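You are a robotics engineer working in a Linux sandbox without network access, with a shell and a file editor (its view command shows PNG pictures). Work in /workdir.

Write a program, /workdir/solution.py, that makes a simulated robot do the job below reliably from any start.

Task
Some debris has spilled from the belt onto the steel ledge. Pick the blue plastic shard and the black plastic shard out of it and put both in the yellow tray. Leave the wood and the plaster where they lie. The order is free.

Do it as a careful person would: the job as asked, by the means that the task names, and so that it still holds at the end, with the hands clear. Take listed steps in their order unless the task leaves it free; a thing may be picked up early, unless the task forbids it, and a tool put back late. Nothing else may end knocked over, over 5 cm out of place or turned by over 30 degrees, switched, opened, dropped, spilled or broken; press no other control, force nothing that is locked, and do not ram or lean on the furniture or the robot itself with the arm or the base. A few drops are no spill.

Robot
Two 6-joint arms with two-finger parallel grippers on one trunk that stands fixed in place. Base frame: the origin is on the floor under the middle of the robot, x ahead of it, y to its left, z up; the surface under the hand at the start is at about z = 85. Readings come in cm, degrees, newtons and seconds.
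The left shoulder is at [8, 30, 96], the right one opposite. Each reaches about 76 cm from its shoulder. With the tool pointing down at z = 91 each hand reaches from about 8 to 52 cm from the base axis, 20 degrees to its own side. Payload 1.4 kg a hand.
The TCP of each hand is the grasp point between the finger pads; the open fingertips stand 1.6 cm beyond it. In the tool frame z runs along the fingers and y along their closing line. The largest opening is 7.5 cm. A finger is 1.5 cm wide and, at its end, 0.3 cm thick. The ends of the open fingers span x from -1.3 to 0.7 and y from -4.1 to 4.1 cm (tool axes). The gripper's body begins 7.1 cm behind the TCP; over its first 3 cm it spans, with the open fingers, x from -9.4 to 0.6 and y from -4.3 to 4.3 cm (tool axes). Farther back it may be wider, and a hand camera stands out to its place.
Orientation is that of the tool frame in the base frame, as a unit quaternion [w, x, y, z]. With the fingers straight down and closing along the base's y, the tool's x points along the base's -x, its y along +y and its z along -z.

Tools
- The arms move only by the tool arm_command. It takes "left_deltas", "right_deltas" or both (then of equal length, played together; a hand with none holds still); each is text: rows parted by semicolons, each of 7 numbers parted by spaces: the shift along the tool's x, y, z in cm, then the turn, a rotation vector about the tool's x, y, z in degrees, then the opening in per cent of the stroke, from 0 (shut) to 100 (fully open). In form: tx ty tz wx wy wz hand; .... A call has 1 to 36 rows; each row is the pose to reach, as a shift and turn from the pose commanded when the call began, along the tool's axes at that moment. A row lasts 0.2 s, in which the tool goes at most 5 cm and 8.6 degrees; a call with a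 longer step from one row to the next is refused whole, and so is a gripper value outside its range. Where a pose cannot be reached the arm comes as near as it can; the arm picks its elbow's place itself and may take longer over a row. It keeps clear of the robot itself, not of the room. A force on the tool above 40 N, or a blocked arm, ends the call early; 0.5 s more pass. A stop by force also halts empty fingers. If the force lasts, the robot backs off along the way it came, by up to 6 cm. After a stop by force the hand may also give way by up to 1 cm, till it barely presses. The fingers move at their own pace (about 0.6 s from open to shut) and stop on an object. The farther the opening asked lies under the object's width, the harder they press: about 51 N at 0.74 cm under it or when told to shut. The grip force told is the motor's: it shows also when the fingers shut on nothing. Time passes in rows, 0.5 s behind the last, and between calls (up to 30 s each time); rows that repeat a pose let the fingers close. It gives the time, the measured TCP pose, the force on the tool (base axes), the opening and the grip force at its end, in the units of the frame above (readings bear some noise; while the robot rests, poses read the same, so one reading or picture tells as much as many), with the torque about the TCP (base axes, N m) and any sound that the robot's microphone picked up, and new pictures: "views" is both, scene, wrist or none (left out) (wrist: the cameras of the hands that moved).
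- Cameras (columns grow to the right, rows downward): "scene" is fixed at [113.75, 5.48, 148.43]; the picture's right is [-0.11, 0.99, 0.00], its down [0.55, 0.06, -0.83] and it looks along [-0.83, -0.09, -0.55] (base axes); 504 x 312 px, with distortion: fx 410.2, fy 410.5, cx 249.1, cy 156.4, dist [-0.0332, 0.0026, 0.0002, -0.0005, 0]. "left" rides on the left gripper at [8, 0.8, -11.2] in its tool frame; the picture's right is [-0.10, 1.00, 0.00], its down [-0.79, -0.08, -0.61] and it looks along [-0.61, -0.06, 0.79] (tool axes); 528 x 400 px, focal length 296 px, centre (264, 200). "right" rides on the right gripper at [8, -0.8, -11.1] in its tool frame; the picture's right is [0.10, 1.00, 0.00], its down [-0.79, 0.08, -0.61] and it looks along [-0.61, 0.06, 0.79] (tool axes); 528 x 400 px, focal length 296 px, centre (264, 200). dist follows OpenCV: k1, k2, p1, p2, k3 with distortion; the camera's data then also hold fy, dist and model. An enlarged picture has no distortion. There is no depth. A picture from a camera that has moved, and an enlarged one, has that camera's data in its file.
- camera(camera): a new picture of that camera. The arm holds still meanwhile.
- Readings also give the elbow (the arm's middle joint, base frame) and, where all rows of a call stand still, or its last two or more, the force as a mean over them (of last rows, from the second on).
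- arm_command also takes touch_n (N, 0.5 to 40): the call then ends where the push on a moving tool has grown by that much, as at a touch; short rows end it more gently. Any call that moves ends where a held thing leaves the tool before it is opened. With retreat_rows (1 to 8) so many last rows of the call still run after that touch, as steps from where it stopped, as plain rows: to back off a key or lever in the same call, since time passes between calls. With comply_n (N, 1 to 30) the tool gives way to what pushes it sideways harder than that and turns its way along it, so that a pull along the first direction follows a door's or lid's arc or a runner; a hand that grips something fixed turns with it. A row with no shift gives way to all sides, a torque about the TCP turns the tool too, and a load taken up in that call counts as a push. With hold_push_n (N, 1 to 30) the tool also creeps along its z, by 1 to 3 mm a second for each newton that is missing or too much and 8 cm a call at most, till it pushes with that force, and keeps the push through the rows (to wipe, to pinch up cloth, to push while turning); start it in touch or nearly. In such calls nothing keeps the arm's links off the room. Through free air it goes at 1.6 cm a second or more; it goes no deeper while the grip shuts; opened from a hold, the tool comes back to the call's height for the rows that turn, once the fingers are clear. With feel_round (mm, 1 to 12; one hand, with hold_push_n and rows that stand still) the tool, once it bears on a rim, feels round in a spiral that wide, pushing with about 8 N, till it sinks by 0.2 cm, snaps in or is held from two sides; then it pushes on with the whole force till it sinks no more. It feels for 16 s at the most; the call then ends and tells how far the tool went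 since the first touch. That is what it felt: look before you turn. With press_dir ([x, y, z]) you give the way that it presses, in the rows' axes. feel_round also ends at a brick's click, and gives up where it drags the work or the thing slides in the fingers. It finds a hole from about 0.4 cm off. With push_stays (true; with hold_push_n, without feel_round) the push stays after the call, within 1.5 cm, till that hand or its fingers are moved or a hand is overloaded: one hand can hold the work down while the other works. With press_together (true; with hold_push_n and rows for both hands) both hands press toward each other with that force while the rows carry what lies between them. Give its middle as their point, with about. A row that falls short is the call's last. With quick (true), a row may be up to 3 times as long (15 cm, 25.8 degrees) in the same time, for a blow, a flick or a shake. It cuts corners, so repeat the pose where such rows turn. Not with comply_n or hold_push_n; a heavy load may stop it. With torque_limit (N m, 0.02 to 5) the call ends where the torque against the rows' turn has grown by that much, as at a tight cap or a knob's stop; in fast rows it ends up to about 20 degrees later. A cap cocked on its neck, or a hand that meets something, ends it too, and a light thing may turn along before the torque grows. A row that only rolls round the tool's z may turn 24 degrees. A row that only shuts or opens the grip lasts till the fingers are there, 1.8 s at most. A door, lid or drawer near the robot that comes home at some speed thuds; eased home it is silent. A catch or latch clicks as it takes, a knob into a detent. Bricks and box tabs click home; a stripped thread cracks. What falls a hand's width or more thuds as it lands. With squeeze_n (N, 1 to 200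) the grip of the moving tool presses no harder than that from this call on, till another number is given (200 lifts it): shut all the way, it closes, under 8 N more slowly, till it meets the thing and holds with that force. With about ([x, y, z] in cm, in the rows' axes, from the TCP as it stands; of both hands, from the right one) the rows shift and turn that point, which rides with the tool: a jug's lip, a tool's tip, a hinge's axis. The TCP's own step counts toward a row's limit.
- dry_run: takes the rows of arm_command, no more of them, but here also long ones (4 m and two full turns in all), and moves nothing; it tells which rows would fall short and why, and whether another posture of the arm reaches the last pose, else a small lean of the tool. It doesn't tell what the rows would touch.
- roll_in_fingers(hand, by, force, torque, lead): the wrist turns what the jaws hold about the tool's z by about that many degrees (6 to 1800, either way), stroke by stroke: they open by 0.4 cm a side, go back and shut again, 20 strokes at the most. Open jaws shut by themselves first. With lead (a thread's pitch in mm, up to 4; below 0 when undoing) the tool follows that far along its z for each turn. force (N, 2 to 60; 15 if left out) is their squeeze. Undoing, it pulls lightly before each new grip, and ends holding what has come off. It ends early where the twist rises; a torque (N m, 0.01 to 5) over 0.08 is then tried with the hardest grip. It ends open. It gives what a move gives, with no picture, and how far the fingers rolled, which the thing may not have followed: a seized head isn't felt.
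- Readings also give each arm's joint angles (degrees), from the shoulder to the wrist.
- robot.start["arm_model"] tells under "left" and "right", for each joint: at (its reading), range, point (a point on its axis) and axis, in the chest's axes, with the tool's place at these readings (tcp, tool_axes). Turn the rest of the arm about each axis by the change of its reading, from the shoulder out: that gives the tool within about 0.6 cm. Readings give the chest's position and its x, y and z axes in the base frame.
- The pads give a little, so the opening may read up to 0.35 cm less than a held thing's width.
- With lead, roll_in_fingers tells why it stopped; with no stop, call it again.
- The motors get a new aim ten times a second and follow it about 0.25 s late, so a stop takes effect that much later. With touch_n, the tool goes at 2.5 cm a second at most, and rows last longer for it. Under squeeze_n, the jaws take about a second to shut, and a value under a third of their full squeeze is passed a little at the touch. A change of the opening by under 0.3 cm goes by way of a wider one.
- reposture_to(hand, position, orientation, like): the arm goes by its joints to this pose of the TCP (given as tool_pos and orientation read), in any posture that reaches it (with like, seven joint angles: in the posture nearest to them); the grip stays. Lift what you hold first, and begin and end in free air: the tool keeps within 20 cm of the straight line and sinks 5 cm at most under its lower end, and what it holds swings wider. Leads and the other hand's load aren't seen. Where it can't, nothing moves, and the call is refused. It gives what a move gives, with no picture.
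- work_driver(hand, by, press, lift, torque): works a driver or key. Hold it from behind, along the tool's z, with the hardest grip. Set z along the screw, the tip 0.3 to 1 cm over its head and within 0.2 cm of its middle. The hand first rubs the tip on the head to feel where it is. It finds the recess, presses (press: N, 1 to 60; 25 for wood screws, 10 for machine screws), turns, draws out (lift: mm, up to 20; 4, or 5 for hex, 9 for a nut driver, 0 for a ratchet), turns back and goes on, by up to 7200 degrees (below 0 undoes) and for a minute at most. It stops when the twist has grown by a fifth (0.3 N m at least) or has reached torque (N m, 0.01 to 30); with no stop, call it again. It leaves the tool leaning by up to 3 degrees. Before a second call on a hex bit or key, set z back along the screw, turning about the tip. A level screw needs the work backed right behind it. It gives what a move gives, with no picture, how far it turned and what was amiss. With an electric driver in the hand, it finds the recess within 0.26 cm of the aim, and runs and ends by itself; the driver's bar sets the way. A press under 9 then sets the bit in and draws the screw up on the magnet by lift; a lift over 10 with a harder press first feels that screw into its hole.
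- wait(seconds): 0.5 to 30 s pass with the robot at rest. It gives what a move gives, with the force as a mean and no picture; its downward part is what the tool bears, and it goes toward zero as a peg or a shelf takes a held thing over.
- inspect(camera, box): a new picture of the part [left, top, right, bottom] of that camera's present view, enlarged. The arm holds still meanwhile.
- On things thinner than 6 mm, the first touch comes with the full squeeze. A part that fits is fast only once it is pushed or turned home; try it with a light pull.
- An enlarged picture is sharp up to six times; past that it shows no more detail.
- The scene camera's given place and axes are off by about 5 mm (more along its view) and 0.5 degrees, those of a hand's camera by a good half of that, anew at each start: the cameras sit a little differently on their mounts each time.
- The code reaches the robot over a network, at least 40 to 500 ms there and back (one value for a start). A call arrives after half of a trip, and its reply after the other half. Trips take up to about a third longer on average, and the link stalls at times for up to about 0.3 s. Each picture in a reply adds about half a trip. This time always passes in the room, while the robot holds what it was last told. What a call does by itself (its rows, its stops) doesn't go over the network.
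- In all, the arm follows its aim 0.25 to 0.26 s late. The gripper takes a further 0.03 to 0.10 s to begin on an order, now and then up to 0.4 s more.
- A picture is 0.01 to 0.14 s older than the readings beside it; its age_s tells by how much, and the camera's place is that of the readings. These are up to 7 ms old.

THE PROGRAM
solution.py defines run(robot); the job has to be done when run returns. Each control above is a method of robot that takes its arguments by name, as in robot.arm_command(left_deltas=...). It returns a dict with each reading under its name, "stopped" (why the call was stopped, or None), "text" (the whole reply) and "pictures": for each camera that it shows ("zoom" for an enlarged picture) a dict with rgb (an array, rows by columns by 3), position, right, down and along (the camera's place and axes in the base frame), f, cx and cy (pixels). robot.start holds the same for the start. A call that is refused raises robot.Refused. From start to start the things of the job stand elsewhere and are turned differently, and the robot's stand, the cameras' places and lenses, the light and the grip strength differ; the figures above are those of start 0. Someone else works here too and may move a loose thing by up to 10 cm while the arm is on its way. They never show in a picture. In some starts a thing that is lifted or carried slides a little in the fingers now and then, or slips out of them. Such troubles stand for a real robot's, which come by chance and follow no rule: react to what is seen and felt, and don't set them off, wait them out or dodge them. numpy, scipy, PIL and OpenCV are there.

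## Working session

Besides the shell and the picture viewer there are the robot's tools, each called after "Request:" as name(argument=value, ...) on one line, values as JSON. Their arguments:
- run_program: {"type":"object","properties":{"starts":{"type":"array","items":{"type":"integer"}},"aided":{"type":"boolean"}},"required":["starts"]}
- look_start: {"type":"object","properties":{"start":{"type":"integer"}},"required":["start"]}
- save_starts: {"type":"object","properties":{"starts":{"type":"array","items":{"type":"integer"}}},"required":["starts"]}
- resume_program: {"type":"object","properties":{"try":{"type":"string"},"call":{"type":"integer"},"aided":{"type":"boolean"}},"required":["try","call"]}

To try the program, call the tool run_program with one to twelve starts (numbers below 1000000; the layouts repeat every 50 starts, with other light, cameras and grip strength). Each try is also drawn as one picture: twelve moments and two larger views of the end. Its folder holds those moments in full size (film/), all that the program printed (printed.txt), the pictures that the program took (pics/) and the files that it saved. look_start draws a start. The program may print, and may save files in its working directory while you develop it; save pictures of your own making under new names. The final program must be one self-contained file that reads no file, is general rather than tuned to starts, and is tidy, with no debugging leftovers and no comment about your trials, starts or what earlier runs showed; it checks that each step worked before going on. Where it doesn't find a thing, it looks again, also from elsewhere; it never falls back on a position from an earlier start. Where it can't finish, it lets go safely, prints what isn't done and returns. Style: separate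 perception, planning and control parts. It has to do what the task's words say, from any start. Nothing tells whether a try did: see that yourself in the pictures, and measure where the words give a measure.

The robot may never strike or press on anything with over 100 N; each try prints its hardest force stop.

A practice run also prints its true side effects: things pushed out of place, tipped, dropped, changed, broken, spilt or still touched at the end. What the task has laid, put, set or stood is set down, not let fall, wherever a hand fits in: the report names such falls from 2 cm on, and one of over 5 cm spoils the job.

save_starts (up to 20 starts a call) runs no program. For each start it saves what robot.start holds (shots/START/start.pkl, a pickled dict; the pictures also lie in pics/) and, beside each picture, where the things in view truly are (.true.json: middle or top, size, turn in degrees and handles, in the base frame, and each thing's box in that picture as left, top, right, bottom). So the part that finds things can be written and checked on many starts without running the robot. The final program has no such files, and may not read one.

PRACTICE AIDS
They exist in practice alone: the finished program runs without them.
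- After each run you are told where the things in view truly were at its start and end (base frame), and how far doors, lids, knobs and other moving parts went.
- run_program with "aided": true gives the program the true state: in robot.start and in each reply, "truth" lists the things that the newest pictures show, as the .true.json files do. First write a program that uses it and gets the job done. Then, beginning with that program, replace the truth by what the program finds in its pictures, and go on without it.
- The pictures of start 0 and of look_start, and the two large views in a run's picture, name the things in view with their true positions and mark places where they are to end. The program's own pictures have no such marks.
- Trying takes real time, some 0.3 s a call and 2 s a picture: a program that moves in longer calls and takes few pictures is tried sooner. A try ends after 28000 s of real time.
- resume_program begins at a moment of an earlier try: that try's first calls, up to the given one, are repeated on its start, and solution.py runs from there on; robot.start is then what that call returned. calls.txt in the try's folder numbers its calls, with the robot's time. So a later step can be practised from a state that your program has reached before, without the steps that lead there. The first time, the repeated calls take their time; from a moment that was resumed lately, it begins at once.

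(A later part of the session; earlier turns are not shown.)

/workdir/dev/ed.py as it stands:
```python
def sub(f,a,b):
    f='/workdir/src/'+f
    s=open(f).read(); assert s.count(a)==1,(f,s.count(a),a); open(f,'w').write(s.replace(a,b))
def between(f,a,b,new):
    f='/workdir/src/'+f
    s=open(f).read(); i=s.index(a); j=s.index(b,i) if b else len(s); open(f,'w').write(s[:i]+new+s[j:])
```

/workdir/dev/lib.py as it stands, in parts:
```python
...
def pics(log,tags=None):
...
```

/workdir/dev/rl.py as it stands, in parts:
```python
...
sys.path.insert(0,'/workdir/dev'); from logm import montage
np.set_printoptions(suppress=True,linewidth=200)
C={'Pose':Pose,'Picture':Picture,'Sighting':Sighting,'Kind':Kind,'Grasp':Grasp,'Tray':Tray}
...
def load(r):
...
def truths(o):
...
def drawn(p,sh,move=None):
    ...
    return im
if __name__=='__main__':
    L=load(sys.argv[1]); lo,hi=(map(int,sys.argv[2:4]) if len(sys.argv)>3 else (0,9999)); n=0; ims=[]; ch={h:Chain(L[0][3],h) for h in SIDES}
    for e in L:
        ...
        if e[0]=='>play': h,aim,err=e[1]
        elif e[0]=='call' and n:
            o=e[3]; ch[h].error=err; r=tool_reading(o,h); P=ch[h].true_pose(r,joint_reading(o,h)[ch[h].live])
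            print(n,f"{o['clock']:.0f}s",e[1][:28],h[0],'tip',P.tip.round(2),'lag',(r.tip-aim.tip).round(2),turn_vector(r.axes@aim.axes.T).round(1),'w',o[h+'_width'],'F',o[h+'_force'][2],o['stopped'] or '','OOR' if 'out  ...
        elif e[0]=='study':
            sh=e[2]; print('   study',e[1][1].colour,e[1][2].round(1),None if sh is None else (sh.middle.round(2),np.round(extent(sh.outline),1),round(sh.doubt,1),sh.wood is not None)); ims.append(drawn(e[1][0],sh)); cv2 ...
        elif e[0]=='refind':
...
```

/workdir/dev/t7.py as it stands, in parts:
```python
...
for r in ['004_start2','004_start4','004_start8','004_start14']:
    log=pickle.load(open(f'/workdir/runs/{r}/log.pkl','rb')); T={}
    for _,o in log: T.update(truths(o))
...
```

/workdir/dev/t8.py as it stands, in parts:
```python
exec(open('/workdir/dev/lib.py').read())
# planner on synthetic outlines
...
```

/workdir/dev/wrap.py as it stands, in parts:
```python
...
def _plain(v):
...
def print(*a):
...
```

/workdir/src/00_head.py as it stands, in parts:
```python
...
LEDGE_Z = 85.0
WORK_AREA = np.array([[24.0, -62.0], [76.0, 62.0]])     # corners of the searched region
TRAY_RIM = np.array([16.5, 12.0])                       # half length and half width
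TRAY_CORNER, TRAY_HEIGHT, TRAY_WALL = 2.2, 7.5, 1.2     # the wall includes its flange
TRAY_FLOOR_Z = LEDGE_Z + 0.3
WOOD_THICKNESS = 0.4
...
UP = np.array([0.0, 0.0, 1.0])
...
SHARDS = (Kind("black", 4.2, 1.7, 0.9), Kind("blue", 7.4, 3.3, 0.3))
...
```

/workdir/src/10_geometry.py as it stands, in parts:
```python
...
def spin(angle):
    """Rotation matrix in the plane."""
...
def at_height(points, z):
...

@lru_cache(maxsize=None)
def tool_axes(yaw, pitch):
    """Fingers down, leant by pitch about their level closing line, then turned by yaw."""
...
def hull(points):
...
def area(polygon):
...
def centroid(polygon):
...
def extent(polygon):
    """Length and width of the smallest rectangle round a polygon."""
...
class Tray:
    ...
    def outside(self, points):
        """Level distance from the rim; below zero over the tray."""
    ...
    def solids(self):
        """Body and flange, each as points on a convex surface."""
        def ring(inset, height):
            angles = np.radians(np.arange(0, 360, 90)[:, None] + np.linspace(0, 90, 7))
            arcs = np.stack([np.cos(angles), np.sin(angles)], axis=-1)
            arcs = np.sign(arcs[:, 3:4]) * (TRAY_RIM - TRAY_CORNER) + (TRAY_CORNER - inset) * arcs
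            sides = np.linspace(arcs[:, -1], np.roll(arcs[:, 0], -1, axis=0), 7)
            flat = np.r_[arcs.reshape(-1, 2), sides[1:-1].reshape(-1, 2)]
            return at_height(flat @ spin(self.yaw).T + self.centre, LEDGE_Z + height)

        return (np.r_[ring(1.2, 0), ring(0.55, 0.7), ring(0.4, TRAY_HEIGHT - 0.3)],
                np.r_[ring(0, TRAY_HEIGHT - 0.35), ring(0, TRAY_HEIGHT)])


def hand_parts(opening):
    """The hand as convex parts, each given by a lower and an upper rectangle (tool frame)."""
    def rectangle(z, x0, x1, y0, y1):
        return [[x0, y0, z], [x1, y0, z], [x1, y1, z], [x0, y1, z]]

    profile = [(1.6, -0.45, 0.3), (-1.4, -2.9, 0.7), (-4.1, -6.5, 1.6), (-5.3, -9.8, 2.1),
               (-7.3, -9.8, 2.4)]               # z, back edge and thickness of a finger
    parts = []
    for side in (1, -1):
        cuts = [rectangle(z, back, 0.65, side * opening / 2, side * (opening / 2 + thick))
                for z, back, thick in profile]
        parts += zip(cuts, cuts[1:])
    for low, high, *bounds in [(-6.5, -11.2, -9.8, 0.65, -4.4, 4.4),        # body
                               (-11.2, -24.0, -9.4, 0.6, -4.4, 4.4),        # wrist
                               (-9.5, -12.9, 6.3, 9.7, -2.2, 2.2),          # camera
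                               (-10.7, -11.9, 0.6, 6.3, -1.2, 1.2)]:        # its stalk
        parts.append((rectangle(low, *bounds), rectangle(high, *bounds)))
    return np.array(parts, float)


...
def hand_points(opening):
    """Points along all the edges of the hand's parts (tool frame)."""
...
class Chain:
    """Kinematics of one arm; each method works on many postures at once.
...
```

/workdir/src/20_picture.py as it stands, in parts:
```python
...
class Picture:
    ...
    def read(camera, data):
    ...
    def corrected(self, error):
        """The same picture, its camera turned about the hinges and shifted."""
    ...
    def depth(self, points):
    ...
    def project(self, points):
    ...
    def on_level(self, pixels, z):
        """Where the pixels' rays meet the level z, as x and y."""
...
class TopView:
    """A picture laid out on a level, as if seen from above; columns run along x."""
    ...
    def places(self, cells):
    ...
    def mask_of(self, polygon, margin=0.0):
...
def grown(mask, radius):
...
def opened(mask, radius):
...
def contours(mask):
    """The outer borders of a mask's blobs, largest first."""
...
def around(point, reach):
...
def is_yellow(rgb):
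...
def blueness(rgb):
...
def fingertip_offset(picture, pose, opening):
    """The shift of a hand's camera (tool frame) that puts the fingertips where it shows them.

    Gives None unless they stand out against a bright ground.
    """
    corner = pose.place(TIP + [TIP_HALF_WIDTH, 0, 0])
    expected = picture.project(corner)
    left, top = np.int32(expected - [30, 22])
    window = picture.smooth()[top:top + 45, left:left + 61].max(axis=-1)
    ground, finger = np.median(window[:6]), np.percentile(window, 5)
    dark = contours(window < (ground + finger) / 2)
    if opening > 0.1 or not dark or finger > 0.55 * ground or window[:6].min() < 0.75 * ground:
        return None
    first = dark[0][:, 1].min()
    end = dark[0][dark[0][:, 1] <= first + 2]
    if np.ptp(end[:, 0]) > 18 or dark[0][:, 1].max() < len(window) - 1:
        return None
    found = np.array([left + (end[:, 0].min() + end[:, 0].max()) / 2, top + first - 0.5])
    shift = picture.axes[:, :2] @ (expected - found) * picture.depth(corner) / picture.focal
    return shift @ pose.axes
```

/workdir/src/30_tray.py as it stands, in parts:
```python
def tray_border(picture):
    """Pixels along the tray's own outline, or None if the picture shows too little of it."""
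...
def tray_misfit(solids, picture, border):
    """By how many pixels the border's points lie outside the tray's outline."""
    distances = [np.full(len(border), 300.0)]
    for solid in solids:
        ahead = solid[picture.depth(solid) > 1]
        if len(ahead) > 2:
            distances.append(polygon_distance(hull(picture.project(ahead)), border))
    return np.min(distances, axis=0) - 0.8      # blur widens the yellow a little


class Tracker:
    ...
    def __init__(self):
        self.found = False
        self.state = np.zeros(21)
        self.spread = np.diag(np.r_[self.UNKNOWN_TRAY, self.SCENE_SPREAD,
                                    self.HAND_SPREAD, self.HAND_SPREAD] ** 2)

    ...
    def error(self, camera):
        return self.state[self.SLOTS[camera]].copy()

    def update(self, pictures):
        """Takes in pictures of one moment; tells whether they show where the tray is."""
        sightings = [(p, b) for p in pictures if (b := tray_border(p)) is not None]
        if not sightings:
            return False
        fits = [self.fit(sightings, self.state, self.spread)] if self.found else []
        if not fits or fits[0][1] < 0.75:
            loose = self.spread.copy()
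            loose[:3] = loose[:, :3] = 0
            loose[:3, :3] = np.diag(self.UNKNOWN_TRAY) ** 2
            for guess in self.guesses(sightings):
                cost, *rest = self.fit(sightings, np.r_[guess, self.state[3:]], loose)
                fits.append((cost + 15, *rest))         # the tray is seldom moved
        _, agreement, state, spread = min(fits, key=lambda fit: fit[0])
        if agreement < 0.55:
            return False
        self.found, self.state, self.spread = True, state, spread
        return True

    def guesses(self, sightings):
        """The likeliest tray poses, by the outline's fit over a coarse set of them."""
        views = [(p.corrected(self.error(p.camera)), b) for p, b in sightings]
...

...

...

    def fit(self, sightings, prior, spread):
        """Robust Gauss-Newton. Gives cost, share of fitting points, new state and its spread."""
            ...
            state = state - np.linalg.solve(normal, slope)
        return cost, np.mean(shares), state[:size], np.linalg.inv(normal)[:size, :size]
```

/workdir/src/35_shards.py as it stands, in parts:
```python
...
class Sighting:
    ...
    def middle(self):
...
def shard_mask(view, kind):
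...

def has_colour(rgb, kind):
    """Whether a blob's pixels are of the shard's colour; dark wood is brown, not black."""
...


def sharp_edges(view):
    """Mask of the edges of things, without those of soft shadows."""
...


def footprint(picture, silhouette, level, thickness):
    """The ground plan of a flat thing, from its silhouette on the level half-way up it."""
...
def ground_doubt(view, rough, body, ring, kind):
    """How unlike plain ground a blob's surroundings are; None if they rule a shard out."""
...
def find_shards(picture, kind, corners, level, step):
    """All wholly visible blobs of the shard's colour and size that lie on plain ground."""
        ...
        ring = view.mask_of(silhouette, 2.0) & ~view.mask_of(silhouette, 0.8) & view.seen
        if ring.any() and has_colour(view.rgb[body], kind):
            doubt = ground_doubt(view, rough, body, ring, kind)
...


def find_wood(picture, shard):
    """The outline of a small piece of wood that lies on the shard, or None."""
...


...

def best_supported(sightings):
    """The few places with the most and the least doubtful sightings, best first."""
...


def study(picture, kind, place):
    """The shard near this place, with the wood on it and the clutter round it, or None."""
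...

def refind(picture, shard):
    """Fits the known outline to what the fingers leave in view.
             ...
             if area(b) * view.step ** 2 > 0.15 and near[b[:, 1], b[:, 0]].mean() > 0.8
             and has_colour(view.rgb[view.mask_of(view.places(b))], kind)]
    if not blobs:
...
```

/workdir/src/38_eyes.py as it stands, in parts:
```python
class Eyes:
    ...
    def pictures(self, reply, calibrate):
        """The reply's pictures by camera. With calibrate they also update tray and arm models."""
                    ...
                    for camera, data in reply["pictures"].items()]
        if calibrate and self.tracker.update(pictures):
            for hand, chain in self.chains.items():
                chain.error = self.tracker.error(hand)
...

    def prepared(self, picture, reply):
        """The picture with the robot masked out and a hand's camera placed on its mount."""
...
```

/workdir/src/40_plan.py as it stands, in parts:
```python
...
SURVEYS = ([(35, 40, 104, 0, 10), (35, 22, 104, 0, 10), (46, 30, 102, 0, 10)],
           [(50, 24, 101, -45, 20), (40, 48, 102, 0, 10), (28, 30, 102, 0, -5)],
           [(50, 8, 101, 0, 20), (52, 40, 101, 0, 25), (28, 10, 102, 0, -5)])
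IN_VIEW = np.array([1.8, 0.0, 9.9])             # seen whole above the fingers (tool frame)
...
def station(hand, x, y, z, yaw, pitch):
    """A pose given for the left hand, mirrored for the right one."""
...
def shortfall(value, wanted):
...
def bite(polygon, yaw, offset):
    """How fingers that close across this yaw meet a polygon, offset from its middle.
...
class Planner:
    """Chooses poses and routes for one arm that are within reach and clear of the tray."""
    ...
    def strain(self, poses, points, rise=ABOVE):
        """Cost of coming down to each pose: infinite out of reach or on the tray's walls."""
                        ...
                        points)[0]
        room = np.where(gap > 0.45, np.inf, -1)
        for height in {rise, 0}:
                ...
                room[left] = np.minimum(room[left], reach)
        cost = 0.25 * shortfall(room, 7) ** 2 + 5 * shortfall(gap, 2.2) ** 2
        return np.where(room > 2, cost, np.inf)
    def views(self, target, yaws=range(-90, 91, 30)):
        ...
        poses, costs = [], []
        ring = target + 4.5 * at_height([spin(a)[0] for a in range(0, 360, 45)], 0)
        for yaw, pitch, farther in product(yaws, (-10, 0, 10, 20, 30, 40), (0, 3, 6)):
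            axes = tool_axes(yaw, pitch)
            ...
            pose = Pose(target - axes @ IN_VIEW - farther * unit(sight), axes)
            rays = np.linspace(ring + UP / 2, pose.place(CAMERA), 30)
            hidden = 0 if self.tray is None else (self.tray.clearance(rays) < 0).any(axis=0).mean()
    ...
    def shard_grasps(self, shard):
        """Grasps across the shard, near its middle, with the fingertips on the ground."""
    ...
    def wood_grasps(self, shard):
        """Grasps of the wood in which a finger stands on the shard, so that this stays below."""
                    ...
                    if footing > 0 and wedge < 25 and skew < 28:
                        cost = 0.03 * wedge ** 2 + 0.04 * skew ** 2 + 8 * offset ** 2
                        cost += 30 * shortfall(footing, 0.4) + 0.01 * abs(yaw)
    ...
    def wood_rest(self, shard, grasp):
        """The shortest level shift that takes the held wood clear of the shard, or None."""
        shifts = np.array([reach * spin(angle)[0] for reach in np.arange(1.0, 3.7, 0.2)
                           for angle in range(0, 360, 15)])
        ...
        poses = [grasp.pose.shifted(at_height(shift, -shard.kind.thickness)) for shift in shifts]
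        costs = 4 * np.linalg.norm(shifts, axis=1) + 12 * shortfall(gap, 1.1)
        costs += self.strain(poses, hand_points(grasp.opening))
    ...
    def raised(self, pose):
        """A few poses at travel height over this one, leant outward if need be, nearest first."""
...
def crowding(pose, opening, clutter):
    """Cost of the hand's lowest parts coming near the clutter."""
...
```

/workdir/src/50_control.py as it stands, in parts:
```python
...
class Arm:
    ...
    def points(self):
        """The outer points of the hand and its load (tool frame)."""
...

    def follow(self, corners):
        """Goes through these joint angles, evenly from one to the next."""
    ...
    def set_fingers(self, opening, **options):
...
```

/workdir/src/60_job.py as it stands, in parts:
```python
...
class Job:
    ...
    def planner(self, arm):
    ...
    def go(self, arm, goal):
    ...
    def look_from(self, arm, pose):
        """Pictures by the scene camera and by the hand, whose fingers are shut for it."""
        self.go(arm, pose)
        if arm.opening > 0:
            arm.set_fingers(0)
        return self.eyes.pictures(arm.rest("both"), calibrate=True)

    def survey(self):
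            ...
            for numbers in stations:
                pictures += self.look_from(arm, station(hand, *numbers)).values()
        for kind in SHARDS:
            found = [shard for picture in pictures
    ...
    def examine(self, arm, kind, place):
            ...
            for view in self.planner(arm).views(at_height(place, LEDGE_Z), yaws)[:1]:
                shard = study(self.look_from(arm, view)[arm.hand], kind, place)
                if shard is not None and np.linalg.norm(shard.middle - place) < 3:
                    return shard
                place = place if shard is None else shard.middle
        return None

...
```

```bash
cd /workdir && python3 - <<'EOF'
s=open('dev/rl.py').read()
s=s.replace("""' '.join(f"{k}{t['centre']}{t['yaw']:.0f}" for k,t in truths(o).items() if k!='tray'))""","""changed(o))""")
s=s.replace("if __name__","""_seen={}
def changed(o):
    s=''
    for k,t in truths(o).items():
        v=f"{k}{t['centre']}{t['yaw']:.0f}"+(f" tilt{t['tilt']}" if t.get('tilt') else '')
        if _seen.get(k)!=v: s+=' '+v; _seen[k]=v
    return s
if __name__""")
s=s.replace("elif e[0]=='call' and n:","elif e[0]=='call' and n and '-q' not in sys.argv or e[0]=='call' and n and (e[3]['stopped'] or 'grip' in e[1] or 'set_fingers<set_down' in e[1]):")
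s=s.replace("if len(sys.argv)>3 else","if len(sys.argv)>3 and sys.argv[2][0]!='-' else").replace("np.set_printoptions(suppress=True,linewidth=200)","np.set_printoptions(suppress=True,linewidth=200,legacy='1.25')")
open('dev/rl.py','w').write(s)
EOF
python3 dev/rl.py 007_start2 93 156 -q | grep -v "out of reach" | cut -c1-170
```

```text
   study black [43.6 -3.4] None
   study black [43.6 -3.4] None
   study black [43.6 -3.4] None
   study black [ 49.3 -20.2] None
   study black [ 49.3 -20.2] None
   study black [ 49.3 -20.2] None
   ('print', 'black shard: it is not to be seen')
   study blue [51.6 31.2] (array([51.61, 30.29]), array([7.3, 3.2]), 1.2, True)
   GRASP [53.95 30.16 85.3 ] yaw 10 pitch 16 w 1.31 cost 9.4 state [45.2  7.8 92.3 -2.4 -2.3 -3.7  0.1 -0.4  0.3 -0.8  1.6  0.6  0.6  1.2 -0.8]
   refind (array([ 0.08, -0.1 ]), 0.3)
   refind (array([-0.04, -0.03]), 0.1)
   refind (array([-0.19, -0.04]), -0.3)
117 308s set_fingers<grip l tip [53.91 30.07 85.46] lag [-0.26 -0.05 -0.18] [-0.   0.5 -0.1] w 1.23 F -0.3    blue[51.8, 30.5, 85.1]7 tray[44.8, 7.4, 88.7]92 black[42.9, 
125 319s set_fingers<set_down<move_wo l tip [55.85 32.83 85.12] lag [ 0.2  -0.16  0.88] [ 0.1 -1.1  0.1] w 2.24 F 2.3    wood[55.4, 33.3, 85.2]-16
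   study blue [51.6 30.3] (array([51.75, 29.99]), array([7.3, 3.2]), 1.3, False)
   GRASP [52.27 29.98 85.  ] yaw 0 pitch 8 w 3.24 cost 11.8 state [45.2  7.8 92.2 -2.5 -2.2 -3.7  0.1 -0.3  0.3 -0.8  1.6  0.7  0.6  1.2 -0.8]
   refind (array([-0.11, -0.06]), -0.2)
   refind (array([-0.1 ,  0.07]), 0.3)
   refind (array([-0.24, -0.01]), -0.1)
139 348s set_fingers<grip l tip [52.22 29.89 85.29] lag [0.05 0.01 0.43] [ 0.4 -0.5 -0.1] w 3.37 F 0.1    blue[52.0, 30.5, 85.2]0
147 366s set_fingers<set_down<put_in_ l tip [42.83 14.93 85.74] lag [ 0.08 -0.1   0.12] [-0.4 -0.6  0. ] w 4.38 F -0.4    blue[42.5, 15.1, 85.5]-22
   study blue [42.5 15. ] (array([42.59, 15.44]), array([7.2, 3.1]), 0.6, False)
   ('print', 'not done: the black shard was not seen in the tray')
   ('print', 'the blue shard lies in the tray')
   ('cpu', 83.08225709499999)
```

View /workdir/dev/m1.png

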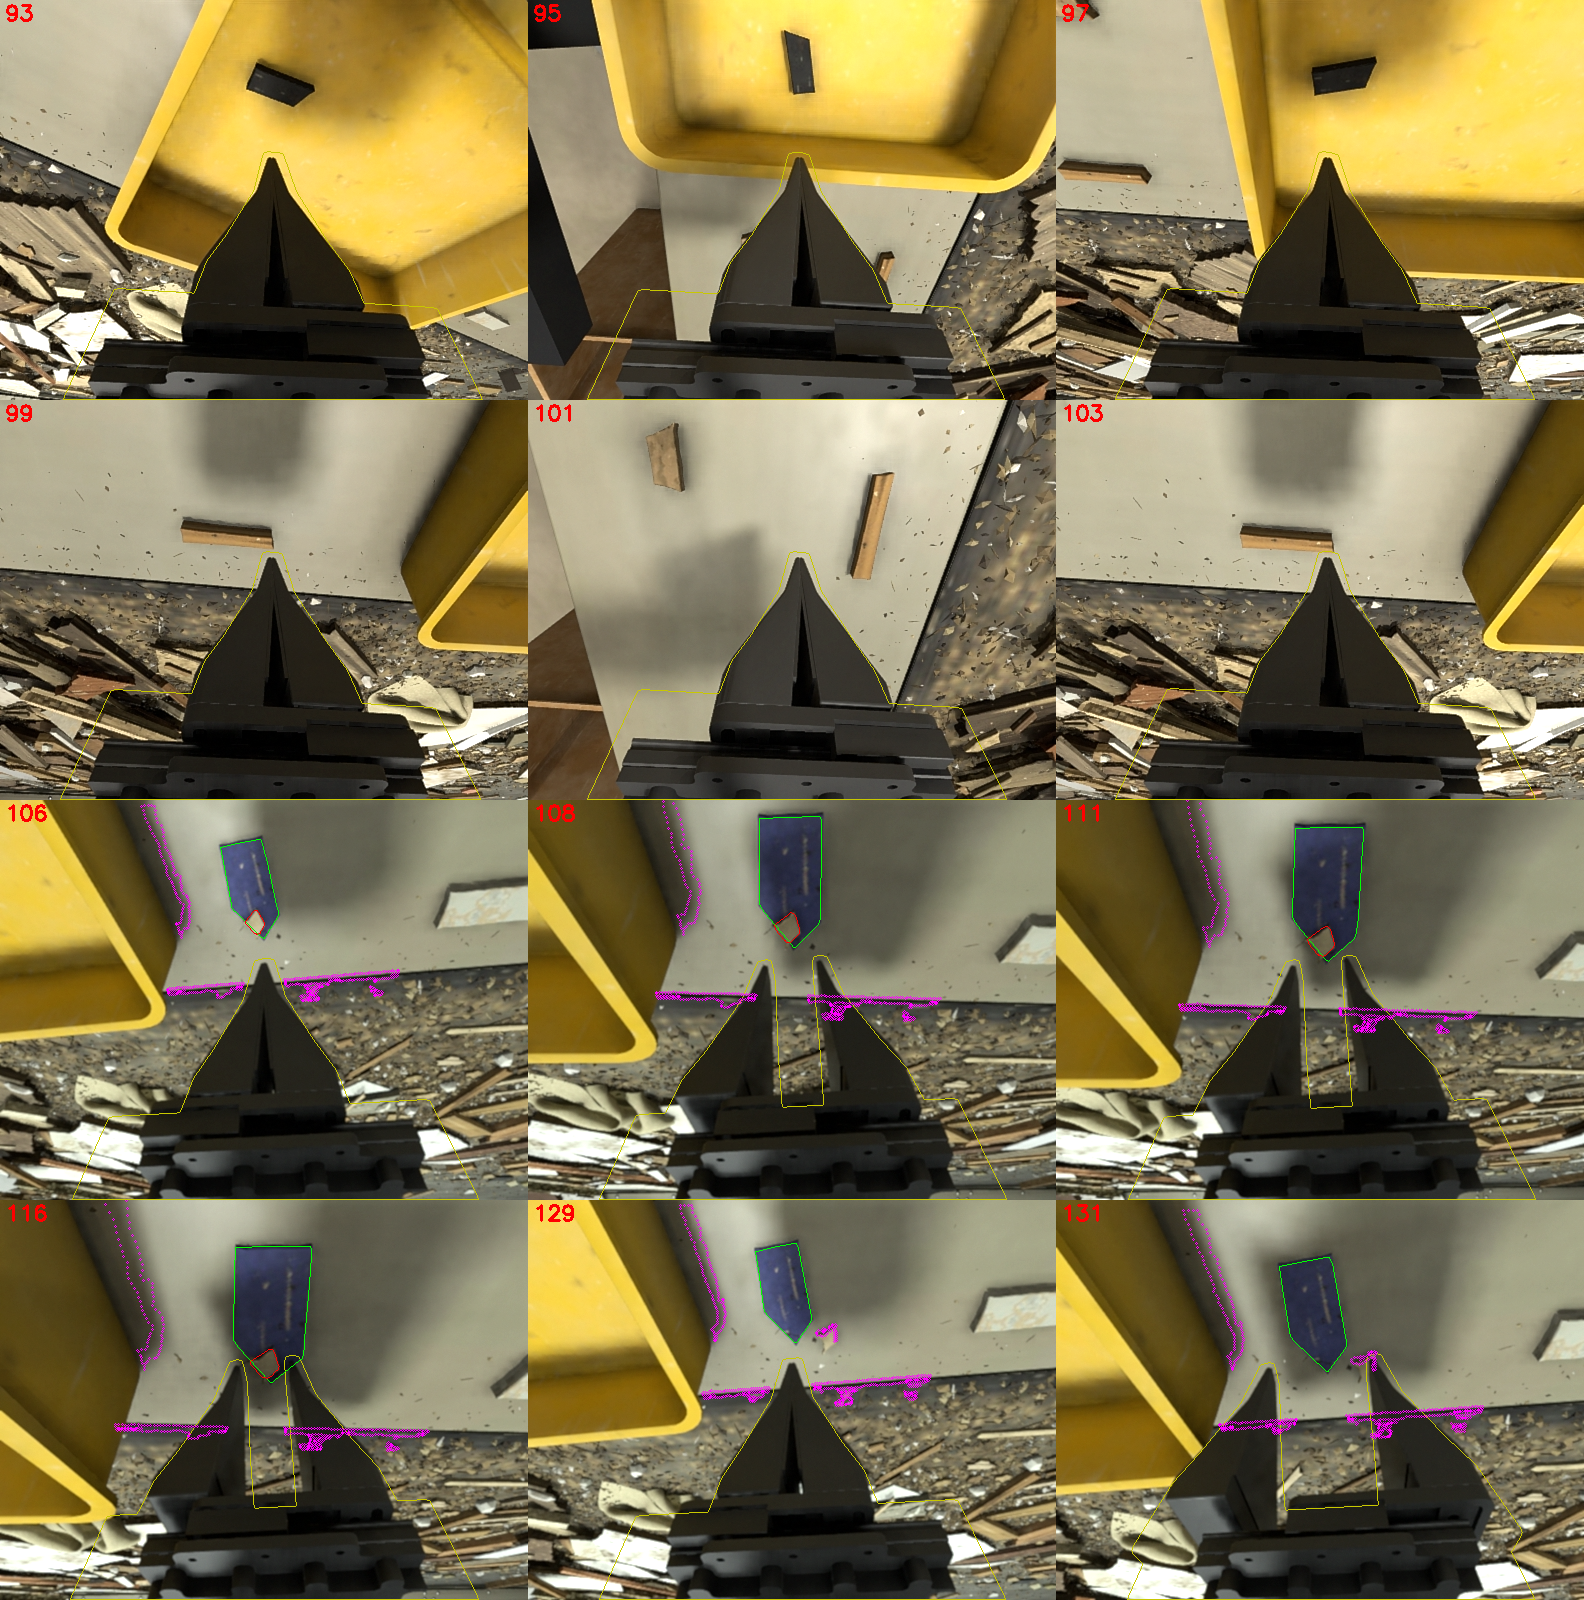

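```bash
cd /workdir && cat > /tmp/x.py <<'EOF'
__name__='x'; exec(open('/workdir/dev/rl.py').read())
L=load('007_start2')
S=[e for e in L if e[0]=='study']
for e in S[1:4]:
    p,kind,pl=e[1]; view=TopView(p,around(pl,15),85.45,.05); rough=sharp_edges(view)
    for b in contours(shard_mask(view,kind))[:2]:
        sil=hull(view.places(b)); body=view.mask_of(view.places(b)); ring = view.mask_of(sil, 2.0) & ~view.mask_of(sil, 0.8) & view.seen
        print(centroid(sil).round(1),np.round(extent(footprint(p,sil,85,.9)),1),np.percentile(blueness(view.rgb[body]),[35,50,75]).round(2),np.median(view.rgb[body],0),ground_doubt(view,rough,body,ring,kind))
for H in [e for e in L if e[0]=='>home_in'][1:]:
    h,sh,g,st=H[1]; ch=Chain(L[0][3],h); ch.error=st[9:15]; pl=Planner(ch,Tray(st[:2],st[2]))
    G=pl.wood_grasps(sh) if sh.wood is not None else pl.shard_grasps(sh)
    for g in G[:8]: print(g.yaw,g.pitch,round(g.cost,1),round(g.width,2),'strain',pl.strain([g.pose],hand_points(g.opening)).round(1),'crowd',crowding(g.pose,g.opening,sh.clutter).round(1),np.round(bite(sh.wood if sh.wood is not None else sh.outline,g.yaw,0)[1:],1))
    if sh.wood is not None:
        for y in range(-30,150,10): print(y,np.round(bite(sh.wood,y,0)[1:],1),end=' ')
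        v=TopView(S[-3][1][0],around(centroid(sh.wood),3),85.5,.01); im=np.uint8(np.clip(v.rgb[...,::-1]*1.3,0,255)).copy(); cv2.polylines(im,[np.int32((sh.wood-v.corner)/v.step)],True,(0,0,255),1); cv2.imwrite('/workdir/dev/m2.png',im)
EOF
python3 /tmp/x.py
```

```text
[43.3 -2.8] [4.2 1.8] [-0.32 -0.16 -0.11] [30.327599 28.10588  20.101019] 0.7033332844815082
[ 30.6 -17.2] [3.  2.1] [-0.5  -0.49 -0.46] [55.252285 40.61692  23.326597] None
[43.5 -2.3] [4.3 1.9] [-0.19 -0.1  -0.07] [50.88913  49.055218 42.86521 ] 0.34966969382008023
[43.  -2.7] [4.3 1.9] [-0.34 -0.17 -0.13] [25.42381  23.503584 18.833454] 0.8729750266430281
[48.  -8.3] [4.1 1.2] [-1.06 -1.03 -1.01] [108.413795  78.49666   14.020808] None
10 16 9.4 1.31 strain [6.8] crowd 0.0 [ 1.3  1.9 10.8]
15 16 10.4 1.28 strain [8.] crowd 0.0 [1.3 3.8 7.7]
30 8 10.7 1.34 strain [7.3] crowd 0.0 [1.3 6.5 6.9]
25 8 10.7 1.3 strain [8.8] crowd 0.0 [1.3 6.4 4.1]
20 16 11.1 1.27 strain [8.7] crowd 0.0 [1.2 5.5 4.4]
20 16 11.3 1.25 strain [8.3] crowd 0.0 [1.2 5.5 4.4]
15 16 11.5 1.25 strain [7.6] crowd 0.0 [1.3 3.8 7.7]
25 16 11.8 1.29 strain [8.6] crowd 0.0 [1.3 6.4 4.1]
-30 [ 1.4  6.2 28. ] -20 [ 1.4  4.  28.3] -10 [ 1.4  2.5 24.9] 0 [ 1.4  0.7 18.3] 10 [ 1.3  1.9 10.8] 20 [1.2 5.5 4.4] 30 [1.3 6.5 6.9] 40 [ 1.5  6.7 14.8] 50 [ 1.7  6.  23.5] 60 [ 1.8  3.  30.5] 70 [ 1.8  7.2 30.4] 80 [ 2.   6.1 41.1] 90 [ 2.   3.  46.9] 100 [ 1.9 10.9 25.1] 110 [ 1.9  4.1 21.9] 120 [ 1.7  3.1 19.1] 130 [ 1.6  8.4 15.4] 140 [ 1.5  9.1 19. ] 0 8 11.8 3.24 strain [10.6] crowd 0.0 [3.2 4.2 3.1]
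0 16 11.9 3.09 strain [10.] crowd 0.0 [3.2 4.2 3.1]
0 16 12.1 3.01 strain [9.4] crowd 0.0 [3.2 4.2 3.1]
0 16 12.2 3.17 strain [10.5] crowd 0.0 [3.2 4.2 3.1]
0 16 12.9 2.94 strain [8.8] crowd 0.0 [3.2 4.2 3.1]
-6 24 13.5 3.2 strain [9.4] crowd 0.0 [3.3 4.2 9.1]
-6 24 13.8 3.28 strain [9.9] crowd 0.0 [3.3 4.2 9.1]
-6 24 13.8 3.12 strain [8.9] crowd 0.0 [3.3 4.2 9.1]
```

View /workdir/dev/m2.png

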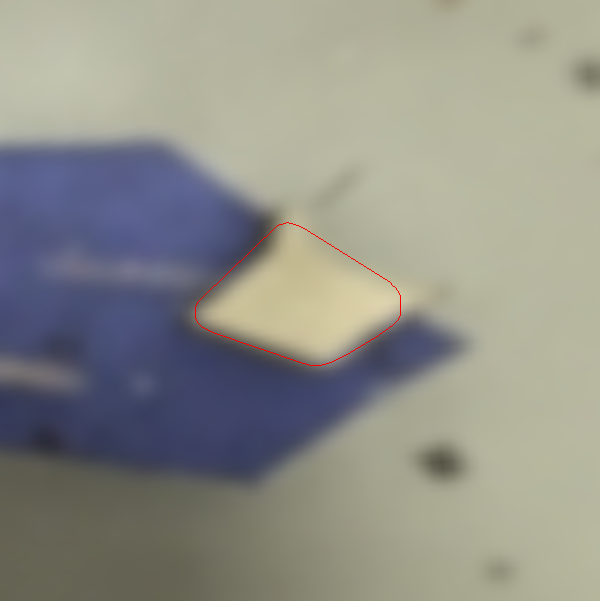

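```bash
cd /workdir && cat > dev/t9.py <<'EOF'
exec(open('/workdir/dev/lib.py').read())
import os
data=[]
for r in sorted(glob.glob('/workdir/runs/00[46]_*')):
    log=pickle.load(open(f'{r}/log.pkl','rb')); T={}
    for t,o in log: T.update(truths(o))
    for t,p,last,PP in pics(log):
        T.update(truths(last))
        if t=='start': continue
        b=tray_border(p)
        if b is None: continue
        pts=[]
        for k in SHARDS:
            for f in find_shards(p,k,around(np.array(T[k.colour]['centre']),9),85,.1)[:1]:
                box=cv2.minAreaRect(np.float32(f.outline))[0]
                pts.append((p.project(at_height(np.array(box),85+k.thickness/2)),at_height(np.array(T[k.colour]['centre']),85+k.thickness/2),k.colour))
        data.append((r[-11:],t,_plain(p) if 0 else p,b,Tray(np.array(T['tray']['centre'][:2]),T['tray']['yaw']),pts))
print(len(data),sum(bool(d[-1]) for d in data))
def solids(tray,g):
    def ring(inset,height):
        angles=np.radians(np.arange(0,360,90)[:,None]+np.linspace(0,90,7)); arcs=np.stack([np.cos(angles),np.sin(angles)],-1)
        arcs=np.sign(arcs[:,3:4])*(TRAY_RIM+g[:2]-TRAY_CORNER-g[6])+(TRAY_CORNER+g[6]-inset)*arcs
        sides=np.linspace(arcs[:,-1],np.roll(arcs[:,0],-1,axis=0),7); flat=np.r_[arcs.reshape(-1,2),sides[1:-1].reshape(-1,2)]
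        return at_height(flat@spin(tray.yaw).T+tray.centre,85+height)
    H=7.5+g[2]
    return np.r_[ring(1.2+g[3],0),ring(.55+g[3],.7),ring(.4+g[4],H-.3)],np.r_[ring(0,H-.35-g[5]),ring(0,H)]
def res(d,e,g,use=1):
    _,_,p,b,tray,pts=d; q=p.corrected(e); sd=np.repeat([.5,.7],3) if p.camera=='scene' else np.repeat([3.5,.6],3)
    return np.r_[(tray_misfit(solids(tray,g),q,b)-g[7])/1.2,e/sd,*[use*(q.project(w)-px)*q.depth(w)/q.focal/.15 for px,w,_ in pts]]
def rob(r): return r/(1+(r/2.5)**2)**.25
g=np.zeros(8); E=[np.zeros(6) for d in data]
def show(g):
    out={'blue':[],'black':[]}
    for d,e in zip(data,E):
        if d[5] and d[2].camera!='scene':
            e=least_squares(lambda e:rob(res(d,e,g,0)),e,max_nfev=15).x; q=d[2].corrected(e)
            for px,w,c in d[5]: out[c].append(d[4].outside(q.on_level(px,w[2]))-d[4].outside(w))
    for c in out: print(c,len(out[c]),np.percentile(out[c],[10,50,90]).round(2))
for it in range(3):
    N=np.eye(8)/.5**2; s=N@g; c=0
    for i,d in enumerate(data):
        f=least_squares(lambda e:rob(res(d,e,g)),E[i],max_nfev=20); E[i]=f.x; r=f.fun; Je=f.jac
        if (r**2).mean()>3: continue
        Jg=np.array([(rob(res(d,E[i],g+h))-r)/.02 for h in .02*np.eye(8)]).T; Jg-=Je@np.linalg.lstsq(Je,Jg,rcond=None)[0]
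        N+=Jg.T@Jg; s+=Jg.T@r; c+=r@r
    if it==0: show(g)
    g=g-np.linalg.solve(N,s); print(round(c),g.round(2),np.sqrt(np.diag(np.linalg.inv(N))).round(2))
show(g)
EOF
time python3 dev/t9.py
```

```text
156 90
blue 38 [-0.82 -0.57 -0.01]
black 47 [-0.75 -0.53 -0.19]
5393 [ 0.64  0.55  0.18  0.11  0.1   0.09  0.46 -1.42] [0.02 0.02 0.02 0.01 0.03 0.04 0.02 0.13]
4314 [ 0.71  0.64  0.18  0.13  0.13  0.07  0.58 -1.7 ] [0.02 0.02 0.02 0.01 0.03 0.04 0.02 0.12]
4317 [ 0.73  0.66  0.18  0.13  0.15  0.07  0.6  -1.78] [0.02 0.02 0.02 0.01 0.03 0.04 0.02 0.12]
blue 38 [-0.26 -0.    0.74]
black 47 [-0.19 -0.03  0.31]
real	2m56.912s
user	2m52.635s
sys	0m2.574s
```

```bash
cd /workdir && python3 - <<'EOF'
exec(open('/workdir/dev/ed.py').read())
sub('00_head.py','TRAY_RIM = np.array([16.5, 12.0]) ','TRAY_RIM = np.array([17.2, 12.65])')
sub('00_head.py','2.2, 7.5, 1.2     #','2.8, 7.6, 1.2     #')
sub('10_geometry.py','ring(1.2, 0), ring(0.55, 0.7), ring(0.4, TRAY_HEIGHT - 0.3)','ring(1.3, 0), ring(0.65, 0.7), ring(0.55, TRAY_HEIGHT - 0.3)')
sub('10_geometry.py','TRAY_HEIGHT - 0.35','TRAY_HEIGHT - 0.4')
sub('10_geometry.py','(-1.4, -2.9, 0.7), (-4.1, -6.5, 1.6)','(-1.4, -2.9, 0.85), (-4.1, -6.5, 1.75)')
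sub('30_tray.py','- 0.8      # blur widens the yellow a little','+ 1.0      # the border\'s pixels lie just within the yellow')
sub('30_tray.py','''        self.state = np.zeros(21)
''','''        self.state = np.zeros(21)
        self.wobble = {camera: np.zeros(6) for camera in self.SLOTS}
''')
sub('30_tray.py','''        return self.state[self.SLOTS[camera]].copy()
''','''        """The camera's pose error at the place of its newest picture."""
        return self.state[self.SLOTS[camera]] + self.wobble[camera]
''')
between('30_tray.py','''        """Takes in pictures of one moment''','''        fits = [''','''        """Takes in pictures of one moment."""
        self.wobble.update((picture.camera, np.zeros(6)) for picture in pictures)
        sightings = [(p, b) for p in pictures if (b := tray_border(p)) is not None]
        if not sightings:
            return
''')
between('30_tray.py','''        _, agreement, state, spread = min''','''    def guesses''','''        _, agreement, state, spread = min(fits, key=lambda fit: fit[0])
        if agreement > 0.55:
            self.found, self.state, self.spread = True, state[:21], spread[:21, :21]
            self.wobble.update(zip((p.camera for p, _ in sightings), state[21:].reshape(-1, 6)))

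''')
sub('30_tray.py','state[:size], np.linalg.inv(normal)[:size, :size]','state, np.linalg.inv(normal)')
sub('38_eyes.py','''        if calibrate and self.tracker.update(pictures):
''','''        if calibrate:
            self.tracker.update(pictures)
''')
sub('38_eyes.py','''    def prepared(''','''    def enlarged(self, reply, hand, zoom):
        """The picture of an enlarged part of a hand's view, with the readings of `reply`."""
        return self.pictures({**reply, "pictures": {hand: zoom["pictures"]["zoom"]}}, False)[hand]

    def prepared(''')
sub('20_picture.py','''    left, top = np.int32(expected - [30, 22])
''','''    if opening > 0.1 or np.abs(expected - picture.centre).max() > 80 or picture.focal > 400:
        return None
    left, top = np.int32(expected - [30, 22])
''')
sub('20_picture.py','if opening > 0.1 or not dark or','if not dark or')
between('35_shards.py','def has_colour','def sharp_edges','''def has_colour(view, blob, kind):
    """Whether a blob is of the shard's colour. Black takes on a little of the ground's tint,
    whereas dark wood is brown by itself."""
    core = view.mask_of(blob, -0.15)
    if not core.any():
        return False
    tint = blueness(view.rgb[core])
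    if kind.colour == "blue":
        return np.median(tint) > 0.25
    ground = np.median(blueness(view.rgb[view.mask_of(blob, 1.0) & ~view.mask_of(blob, 0.3)]))
    return np.percentile(tint, 35) > 0.35 * ground - 0.13 and np.median(tint) < 0.25


''')
sub('35_shards.py','has_colour(view.rgb[body], kind)','has_colour(view, view.places(border), kind)')
sub('35_shards.py','has_colour(view.rgb[view.mask_of(view.places(b))], kind)','has_colour(view, view.places(b), kind)')
between('35_shards.py','def find_wood','def best_supported','''def wood_mask(view, shard):
    """Where the view is warmer in tint than the ground round the shard, but not yellow."""
    ring = view.mask_of(shard.outline, 1.5) & ~view.mask_of(shard.outline, 0.6) & view.seen
    warm = blueness(view.rgb) < np.median(blueness(view.rgb[ring])) - 0.05
    return warm & view.seen & ~grown(is_yellow(view.rgb), 0.3 / view.step)


def find_wood(picture, shard):
    """The outline of a small piece of wood that lies on the shard, or None."""
    top = shard.level + shard.kind.thickness
    view = TopView(picture, around(shard.middle, 7), top + WOOD_THICKNESS, 0.02)
    light = view.rgb.max(axis=-1)
    over = view.mask_of(shard.outline, -0.15)
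    wood = opened(wood_mask(view, shard) & (light > np.median(light[over])), 3)
    for border in contours(wood):
        outline = view.places(border)
        overlap = (view.mask_of(outline) & over).sum() * view.step ** 2
        if area(outline) > 0.6 and overlap > 0.1 and extent(outline)[0] < 5:
            return hull(outline)
    return None


def find_clutter(picture, shard):
    """Points on the borders of whatever lies round the shard, but for the tray and for dust."""
    view = TopView(picture, around(shard.middle, 12), shard.level + 0.3, 0.05)
    by_tray = grown(opened(is_yellow(view.rgb), 10), 2.5 / view.step)   # its shadow is sharp
    things = (sharp_edges(view) | opened(wood_mask(view, shard), 4)) & ~by_tray
    things &= ~view.mask_of(shard.outline, 0.4 + 0.6 * shard.kind.thickness)
    if shard.wood is not None:
        things &= ~view.mask_of(shard.wood, 0.7)
    borders = [b[::4] for b in contours(things) if extent(b)[0] * view.step > 1.1]
    return view.places(np.concatenate(borders)) if borders else np.zeros((0, 2))


''')
between('35_shards.py','def study','def refind','''def study(picture, enlarged, shard):
    """The shard with the wood on it and the clutter round it."""
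    sharper = find_shards(enlarged, shard.kind, around(shard.middle, 7), shard.level, 0.03)
    shard = sharper[0] if sharper else shard
    shard = replace(shard, wood=find_wood(enlarged, shard))
    return replace(shard, clutter=find_clutter(picture, shard))


''')
sub('40_plan.py','5 * shortfall(gap, 2.2) ** 2','4 * shortfall(gap, 1.8) ** 2')
sub('40_plan.py','gap > 0.45, np.inf','gap > 0.3, np.inf')
sub('40_plan.py','0.04 * skew ** 2 + 8','0.07 * skew ** 2 + 8')
sub('40_plan.py','(28, 30, 102, 0, -5)','(29, 30, 102, 0, 5)')
sub('40_plan.py','(28, 10, 102, 0, -5)','(29, 10, 102, 0, 5)')
sub('40_plan.py','costs = 4 * np.linalg.norm(shifts','costs = 6 * np.linalg.norm(shifts')
sub('40_plan.py','np.arange(1.0, 3.7, 0.2)','np.arange(1.0, 3.5, 0.2)')
sub('50_control.py','''    def follow(''','''    def enlarge(self, picture, points):
        """Has the part of the hand's picture taken anew that shows these points."""
        pixels, size = picture.project(points), np.array(picture.rgb.shape[1::-1])
        box = np.clip([pixels.min(axis=0), pixels.max(axis=0)], 0, size)
        return self.robot.inspect(camera=self.hand, box=[int(edge) for edge in box.ravel()])

    def follow(''')
sub('60_job.py','''        self.go(arm, pose)
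        if arm.opening > 0:
            arm.set_fingers(0)
''','''        arm.opening = 0
        self.go(arm, pose)
''')
sub('60_job.py','''                pictures += self.look_from(arm, station(hand, *numbers)).values()
''','''                for pose in self.planner(arm).raised(station(hand, *numbers))[:1]:
                    pictures += self.look_from(arm, pose).values()
''')
sub('60_job.py','''                shard = study(self.look_from(arm, view)[arm.hand], kind, place)
                if shard is not None and np.linalg.norm(shard.middle - place) < 3:
                    return shard
                place = place if shard is None else shard.middle
''','''                picture = self.look_from(arm, view)[arm.hand]
                for shard in find_shards(picture, kind, around(place, 15), LEDGE_Z, 0.05)[:1]:
                    if np.linalg.norm(shard.middle - place) < 3:
                        zoom = arm.enlarge(picture, circle(shard.middle, kind.length / 2 + 2.5))
                        return study(picture, self.eyes.enlarged(arm.reply, arm.hand, zoom), shard)
                    place = shard.middle
''')
sub('10_geometry.py','''@lru_cache(maxsize=None)
def tool_axes''','''def circle(middle, radius):
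    """Points on the ledge round a place."""
    return at_height([middle[:2] + radius * spin(angle)[0] for angle in range(0, 360, 30)], LEDGE_Z)


@lru_cache(maxsize=None)
def tool_axes''')
sub('40_plan.py','''        ring = target + 4.5 * at_height([spin(a)[0] for a in range(0, 360, 45)], 0)
''','')
sub('40_plan.py','np.linspace(ring + UP / 2,','np.linspace(circle(target, 4.5) + UP / 2,')
s=open('/workdir/dev/rl.py').read()
s=s.replace("print('   study',e[1][1].colour,e[1][2].round(1),","print('   study',sh.kind.colour,").replace("ims.append(drawn(e[1][0],sh));","ims.append(drawn(e[1][0],sh)); ims.append(drawn(e[1][1],sh));")
s=s.replace("o=e[3]; ch[h]","o=e[3]\n            if 'left_width' not in o: continue\n            ch[h]").replace("e[3]['stopped']","e[3].get('stopped')")
open('/workdir/dev/rl.py','w').write(s)
EOF
dev/build.sh
```

```text
1449 solution.py
```

Request:
run_program(starts=[4,8,10], aided=true)

```text
start 4: the program ran to its end; ended at 242 s after 107 calls; force stops 0; side effects: none; picture: runs/008_start4/film.png
truly, at the start (base frame, cm): plastic shard middle [49.1, 27.1, 85.1], turned 99.0 degrees; plastic tray middle [47.0, 5.0, 88.7], turned -90.0 degrees; plastic shard middle [47.8, -20.5, 85.4], turned -120.0 degrees; chipboard chip middle [40.0, -25.8, 85.4], turned -90.0 degrees; pine splinter middle [49.1, 29.2, 85.5], turned 92.0 degrees; pine stick middle [39.0, 41.0, 85.4], turned -50.0 degrees; plywood chip middle [54.0, -28.9, 85.6], turned -90.0 degrees; small plasterboard piece middle [54.0, 44.0, 85.4], turned -90.0 degrees; weathered splinter middle [72.0, -34.3, 86.5], turned -117.0 degrees; chipboard chip middle [69.8, -48.8, 86.8], turned -130.0 degrees; chipboard piece middle [74.7, -33.3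, 85.6], turned -66.0 degrees; pine splinter middle [69.9, 50.7, 85.2], turned -90.0 degrees; weathered offcut middle [73.9, -16.8, 85.7], turned -136.0 degrees; weathered offcut middle [76.5, -44.5, 85.7], turned -154.0 degrees; pine splinter middle [76.1, 47.7, 85.3], turned -95.0 degrees; plaster lump middle [76.2, 53.9, 85.6], turned -39.0 degrees
truly, at the end (base frame, cm): plastic shard middle [44.9, 12.2, 85.5], turned -24.0 degrees; plastic tray middle [47.0, 4.9, 88.7], turned -90.0 degrees; plastic shard middle [43.1, -2.3, 85.8], turned -169.0 degrees; pine stick middle [39.0, 41.0, 85.4], turned -50.0 degrees; chipboard chip middle [40.0, -25.8, 85.4], turned -90.0 degrees; small plasterboard piece middle [54.0, 44.0, 85.4], turned -90.0 degrees; pine splinter middle [52.0, 30.7, 85.2], turned 91.0 degrees; plywood chip middle [54.0, -28.9, 85.6], turned -90.0 degrees; weathered splinter middle [70.7, -52.1, 89.2], turned -127.0 degrees; pine splinter middle [71.2, 33.8, 85.2], turned -66.0 degrees; weathered splinter middle [72.0, -34.3, 86.5], turned -117.0 degrees; pine splinter middle [70.7, 27.8, 85.3], turned -48.0 degrees
truly, parts that move: emergency stop slides from 0 (shut) to 8 (open) mm: 0 at the start, 0 to 0 on the way, 0 at the end
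the black shard lies in the tray
the blue shard lies in the tray

start 8: the program ran to its end; ended at 376 s after 188 calls; force stops 0; side effects: chip batten was pushed out of place; picture: runs/008_start8/film.png
truly, at the start (base frame, cm): plastic shard middle [46.8, 24.1, 85.1], turned -43.0 degrees; plastic tray middle [52.0, 0.0, 88.7], turned -90.0 degrees; plastic shard middle [48.8, -22.7, 85.4], turned -28.0 degrees; chipboard chip middle [45.0, -30.8, 85.4], turned -90.0 degrees; pine stick middle [44.0, 36.0, 85.4], turned -50.0 degrees; pine splinter middle [48.1, 22.5, 85.5], turned -50.0 degrees; plywood chip middle [59.0, -33.9, 85.6], turned -90.0 degrees; small plasterboard piece middle [59.0, 39.0, 85.4], turned -90.0 degrees; weathered offcut middle [78.9, -21.8, 85.7], turned -136.0 degrees; chipboard chip middle [74.8, -53.8, 86.8], turned -130.0 degrees; weathered splinter middle [75.7, -57.1, 89.2], turned -127.0 degrees
truly, at the end (base frame, cm): plastic shard middle [53.4, 2.2, 85.5], turned -72.0 degrees; plastic tray middle [51.9, 0.2, 88.7], turned -90.0 degrees; plastic shard middle [45.4, -6.7, 85.8], turned 34.0 degrees; pine stick middle [44.0, 36.0, 85.4], turned -50.0 degrees; chipboard chip middle [45.0, -30.8, 85.4], turned -90.0 degrees; pine splinter middle [43.2, 23.1, 85.2], turned -12.0 degrees; small plasterboard piece middle [59.0, 39.0, 85.4], turned -90.0 degrees; plywood chip middle [59.0, -33.9, 85.6], turned -90.0 degrees
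truly, parts that move: emergency stop slides from 0 (shut) to 8 (open) mm: 0 at the start, 0 to 0 on the way, 0 at the end
blue shard: the fingers do not come down beside it
blue shard: the fingers hold nothing
the black shard lies in the tray
the blue shard lies in the tray

start 10: the program ran to its end; ended at 497 s after 217 calls; force stops 0; side effects: none; picture: runs/008_start10/film.png
truly, at the start (base frame, cm): plastic shard middle [60.4, 26.7, 85.1], turned -62.0 degrees; plastic tray middle [45.9, 2.3, 88.7], turned -90.0 degrees; plastic shard middle [44.5, -21.9, 85.4], turned 64.0 degrees; chipboard chip middle [45.0, -30.8, 85.4], turned -90.0 degrees; pine stick middle [44.0, 36.0, 85.4], turned -50.0 degrees; small plasterboard piece middle [59.0, 39.0, 85.4], turned -90.0 degrees; pine splinter middle [61.1, 24.7, 85.5], turned -69.0 degrees; pine splinter middle [76.2, 28.8, 85.2], turned -66.0 degrees; pine splinter middle [75.7, 22.8, 85.3], turned -48.0 degrees; pine splinter middle [74.9, 45.7, 85.2], turned -90.0 degrees; pine splinter middle [75.8, 15.0, 85.3], turned -34.0 degrees; pine splinter middle [80.4, 33.0, 85.2], turned -38.0 degrees; chipboard chip middle [74.8, -53.8, 86.8], turned -130.0 degrees; pine splinter middle [81.1, 42.7, 85.3], turned -95.0 degrees
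truly, at the end (base frame, cm): plastic shard middle [48.1, -0.5, 85.5], turned -70.0 degrees; plastic tray middle [45.9, 2.3, 88.7], turned -90.0 degrees; plastic shard middle [38.8, -5.0, 85.8], turned 99.0 degrees; pine stick middle [44.0, 36.0, 85.4], turned -50.0 degrees; chipboard chip middle [45.0, -30.8, 85.4], turned -90.0 degrees; small plasterboard piece middle [59.0, 39.0, 85.4], turned -90.0 degrees; plywood chip middle [59.0, -33.9, 85.6], turned -90.0 degrees; pine splinter middle [59.9, 22.9, 85.2], turned -69.0 degrees; emergency stop middle [45.0, 76.5, 94.1], slid to 0.0 (shut 0.0, open 0.8)
truly, parts that move: emergency stop slides from 0 (shut) to 8 (open) mm: 0 at the start, 0 to 0 on the way, 0 at the end
blue shard: the fingers hold nothing
blue shard: the fingers hold nothing
blue shard: the fingers hold nothing
blue shard: the fingers hold nothing
blue shard: the fingers hold nothing
blue shard: the fingers hold nothing
the black shard lies in the tray
the blue shard lies in the tray
```

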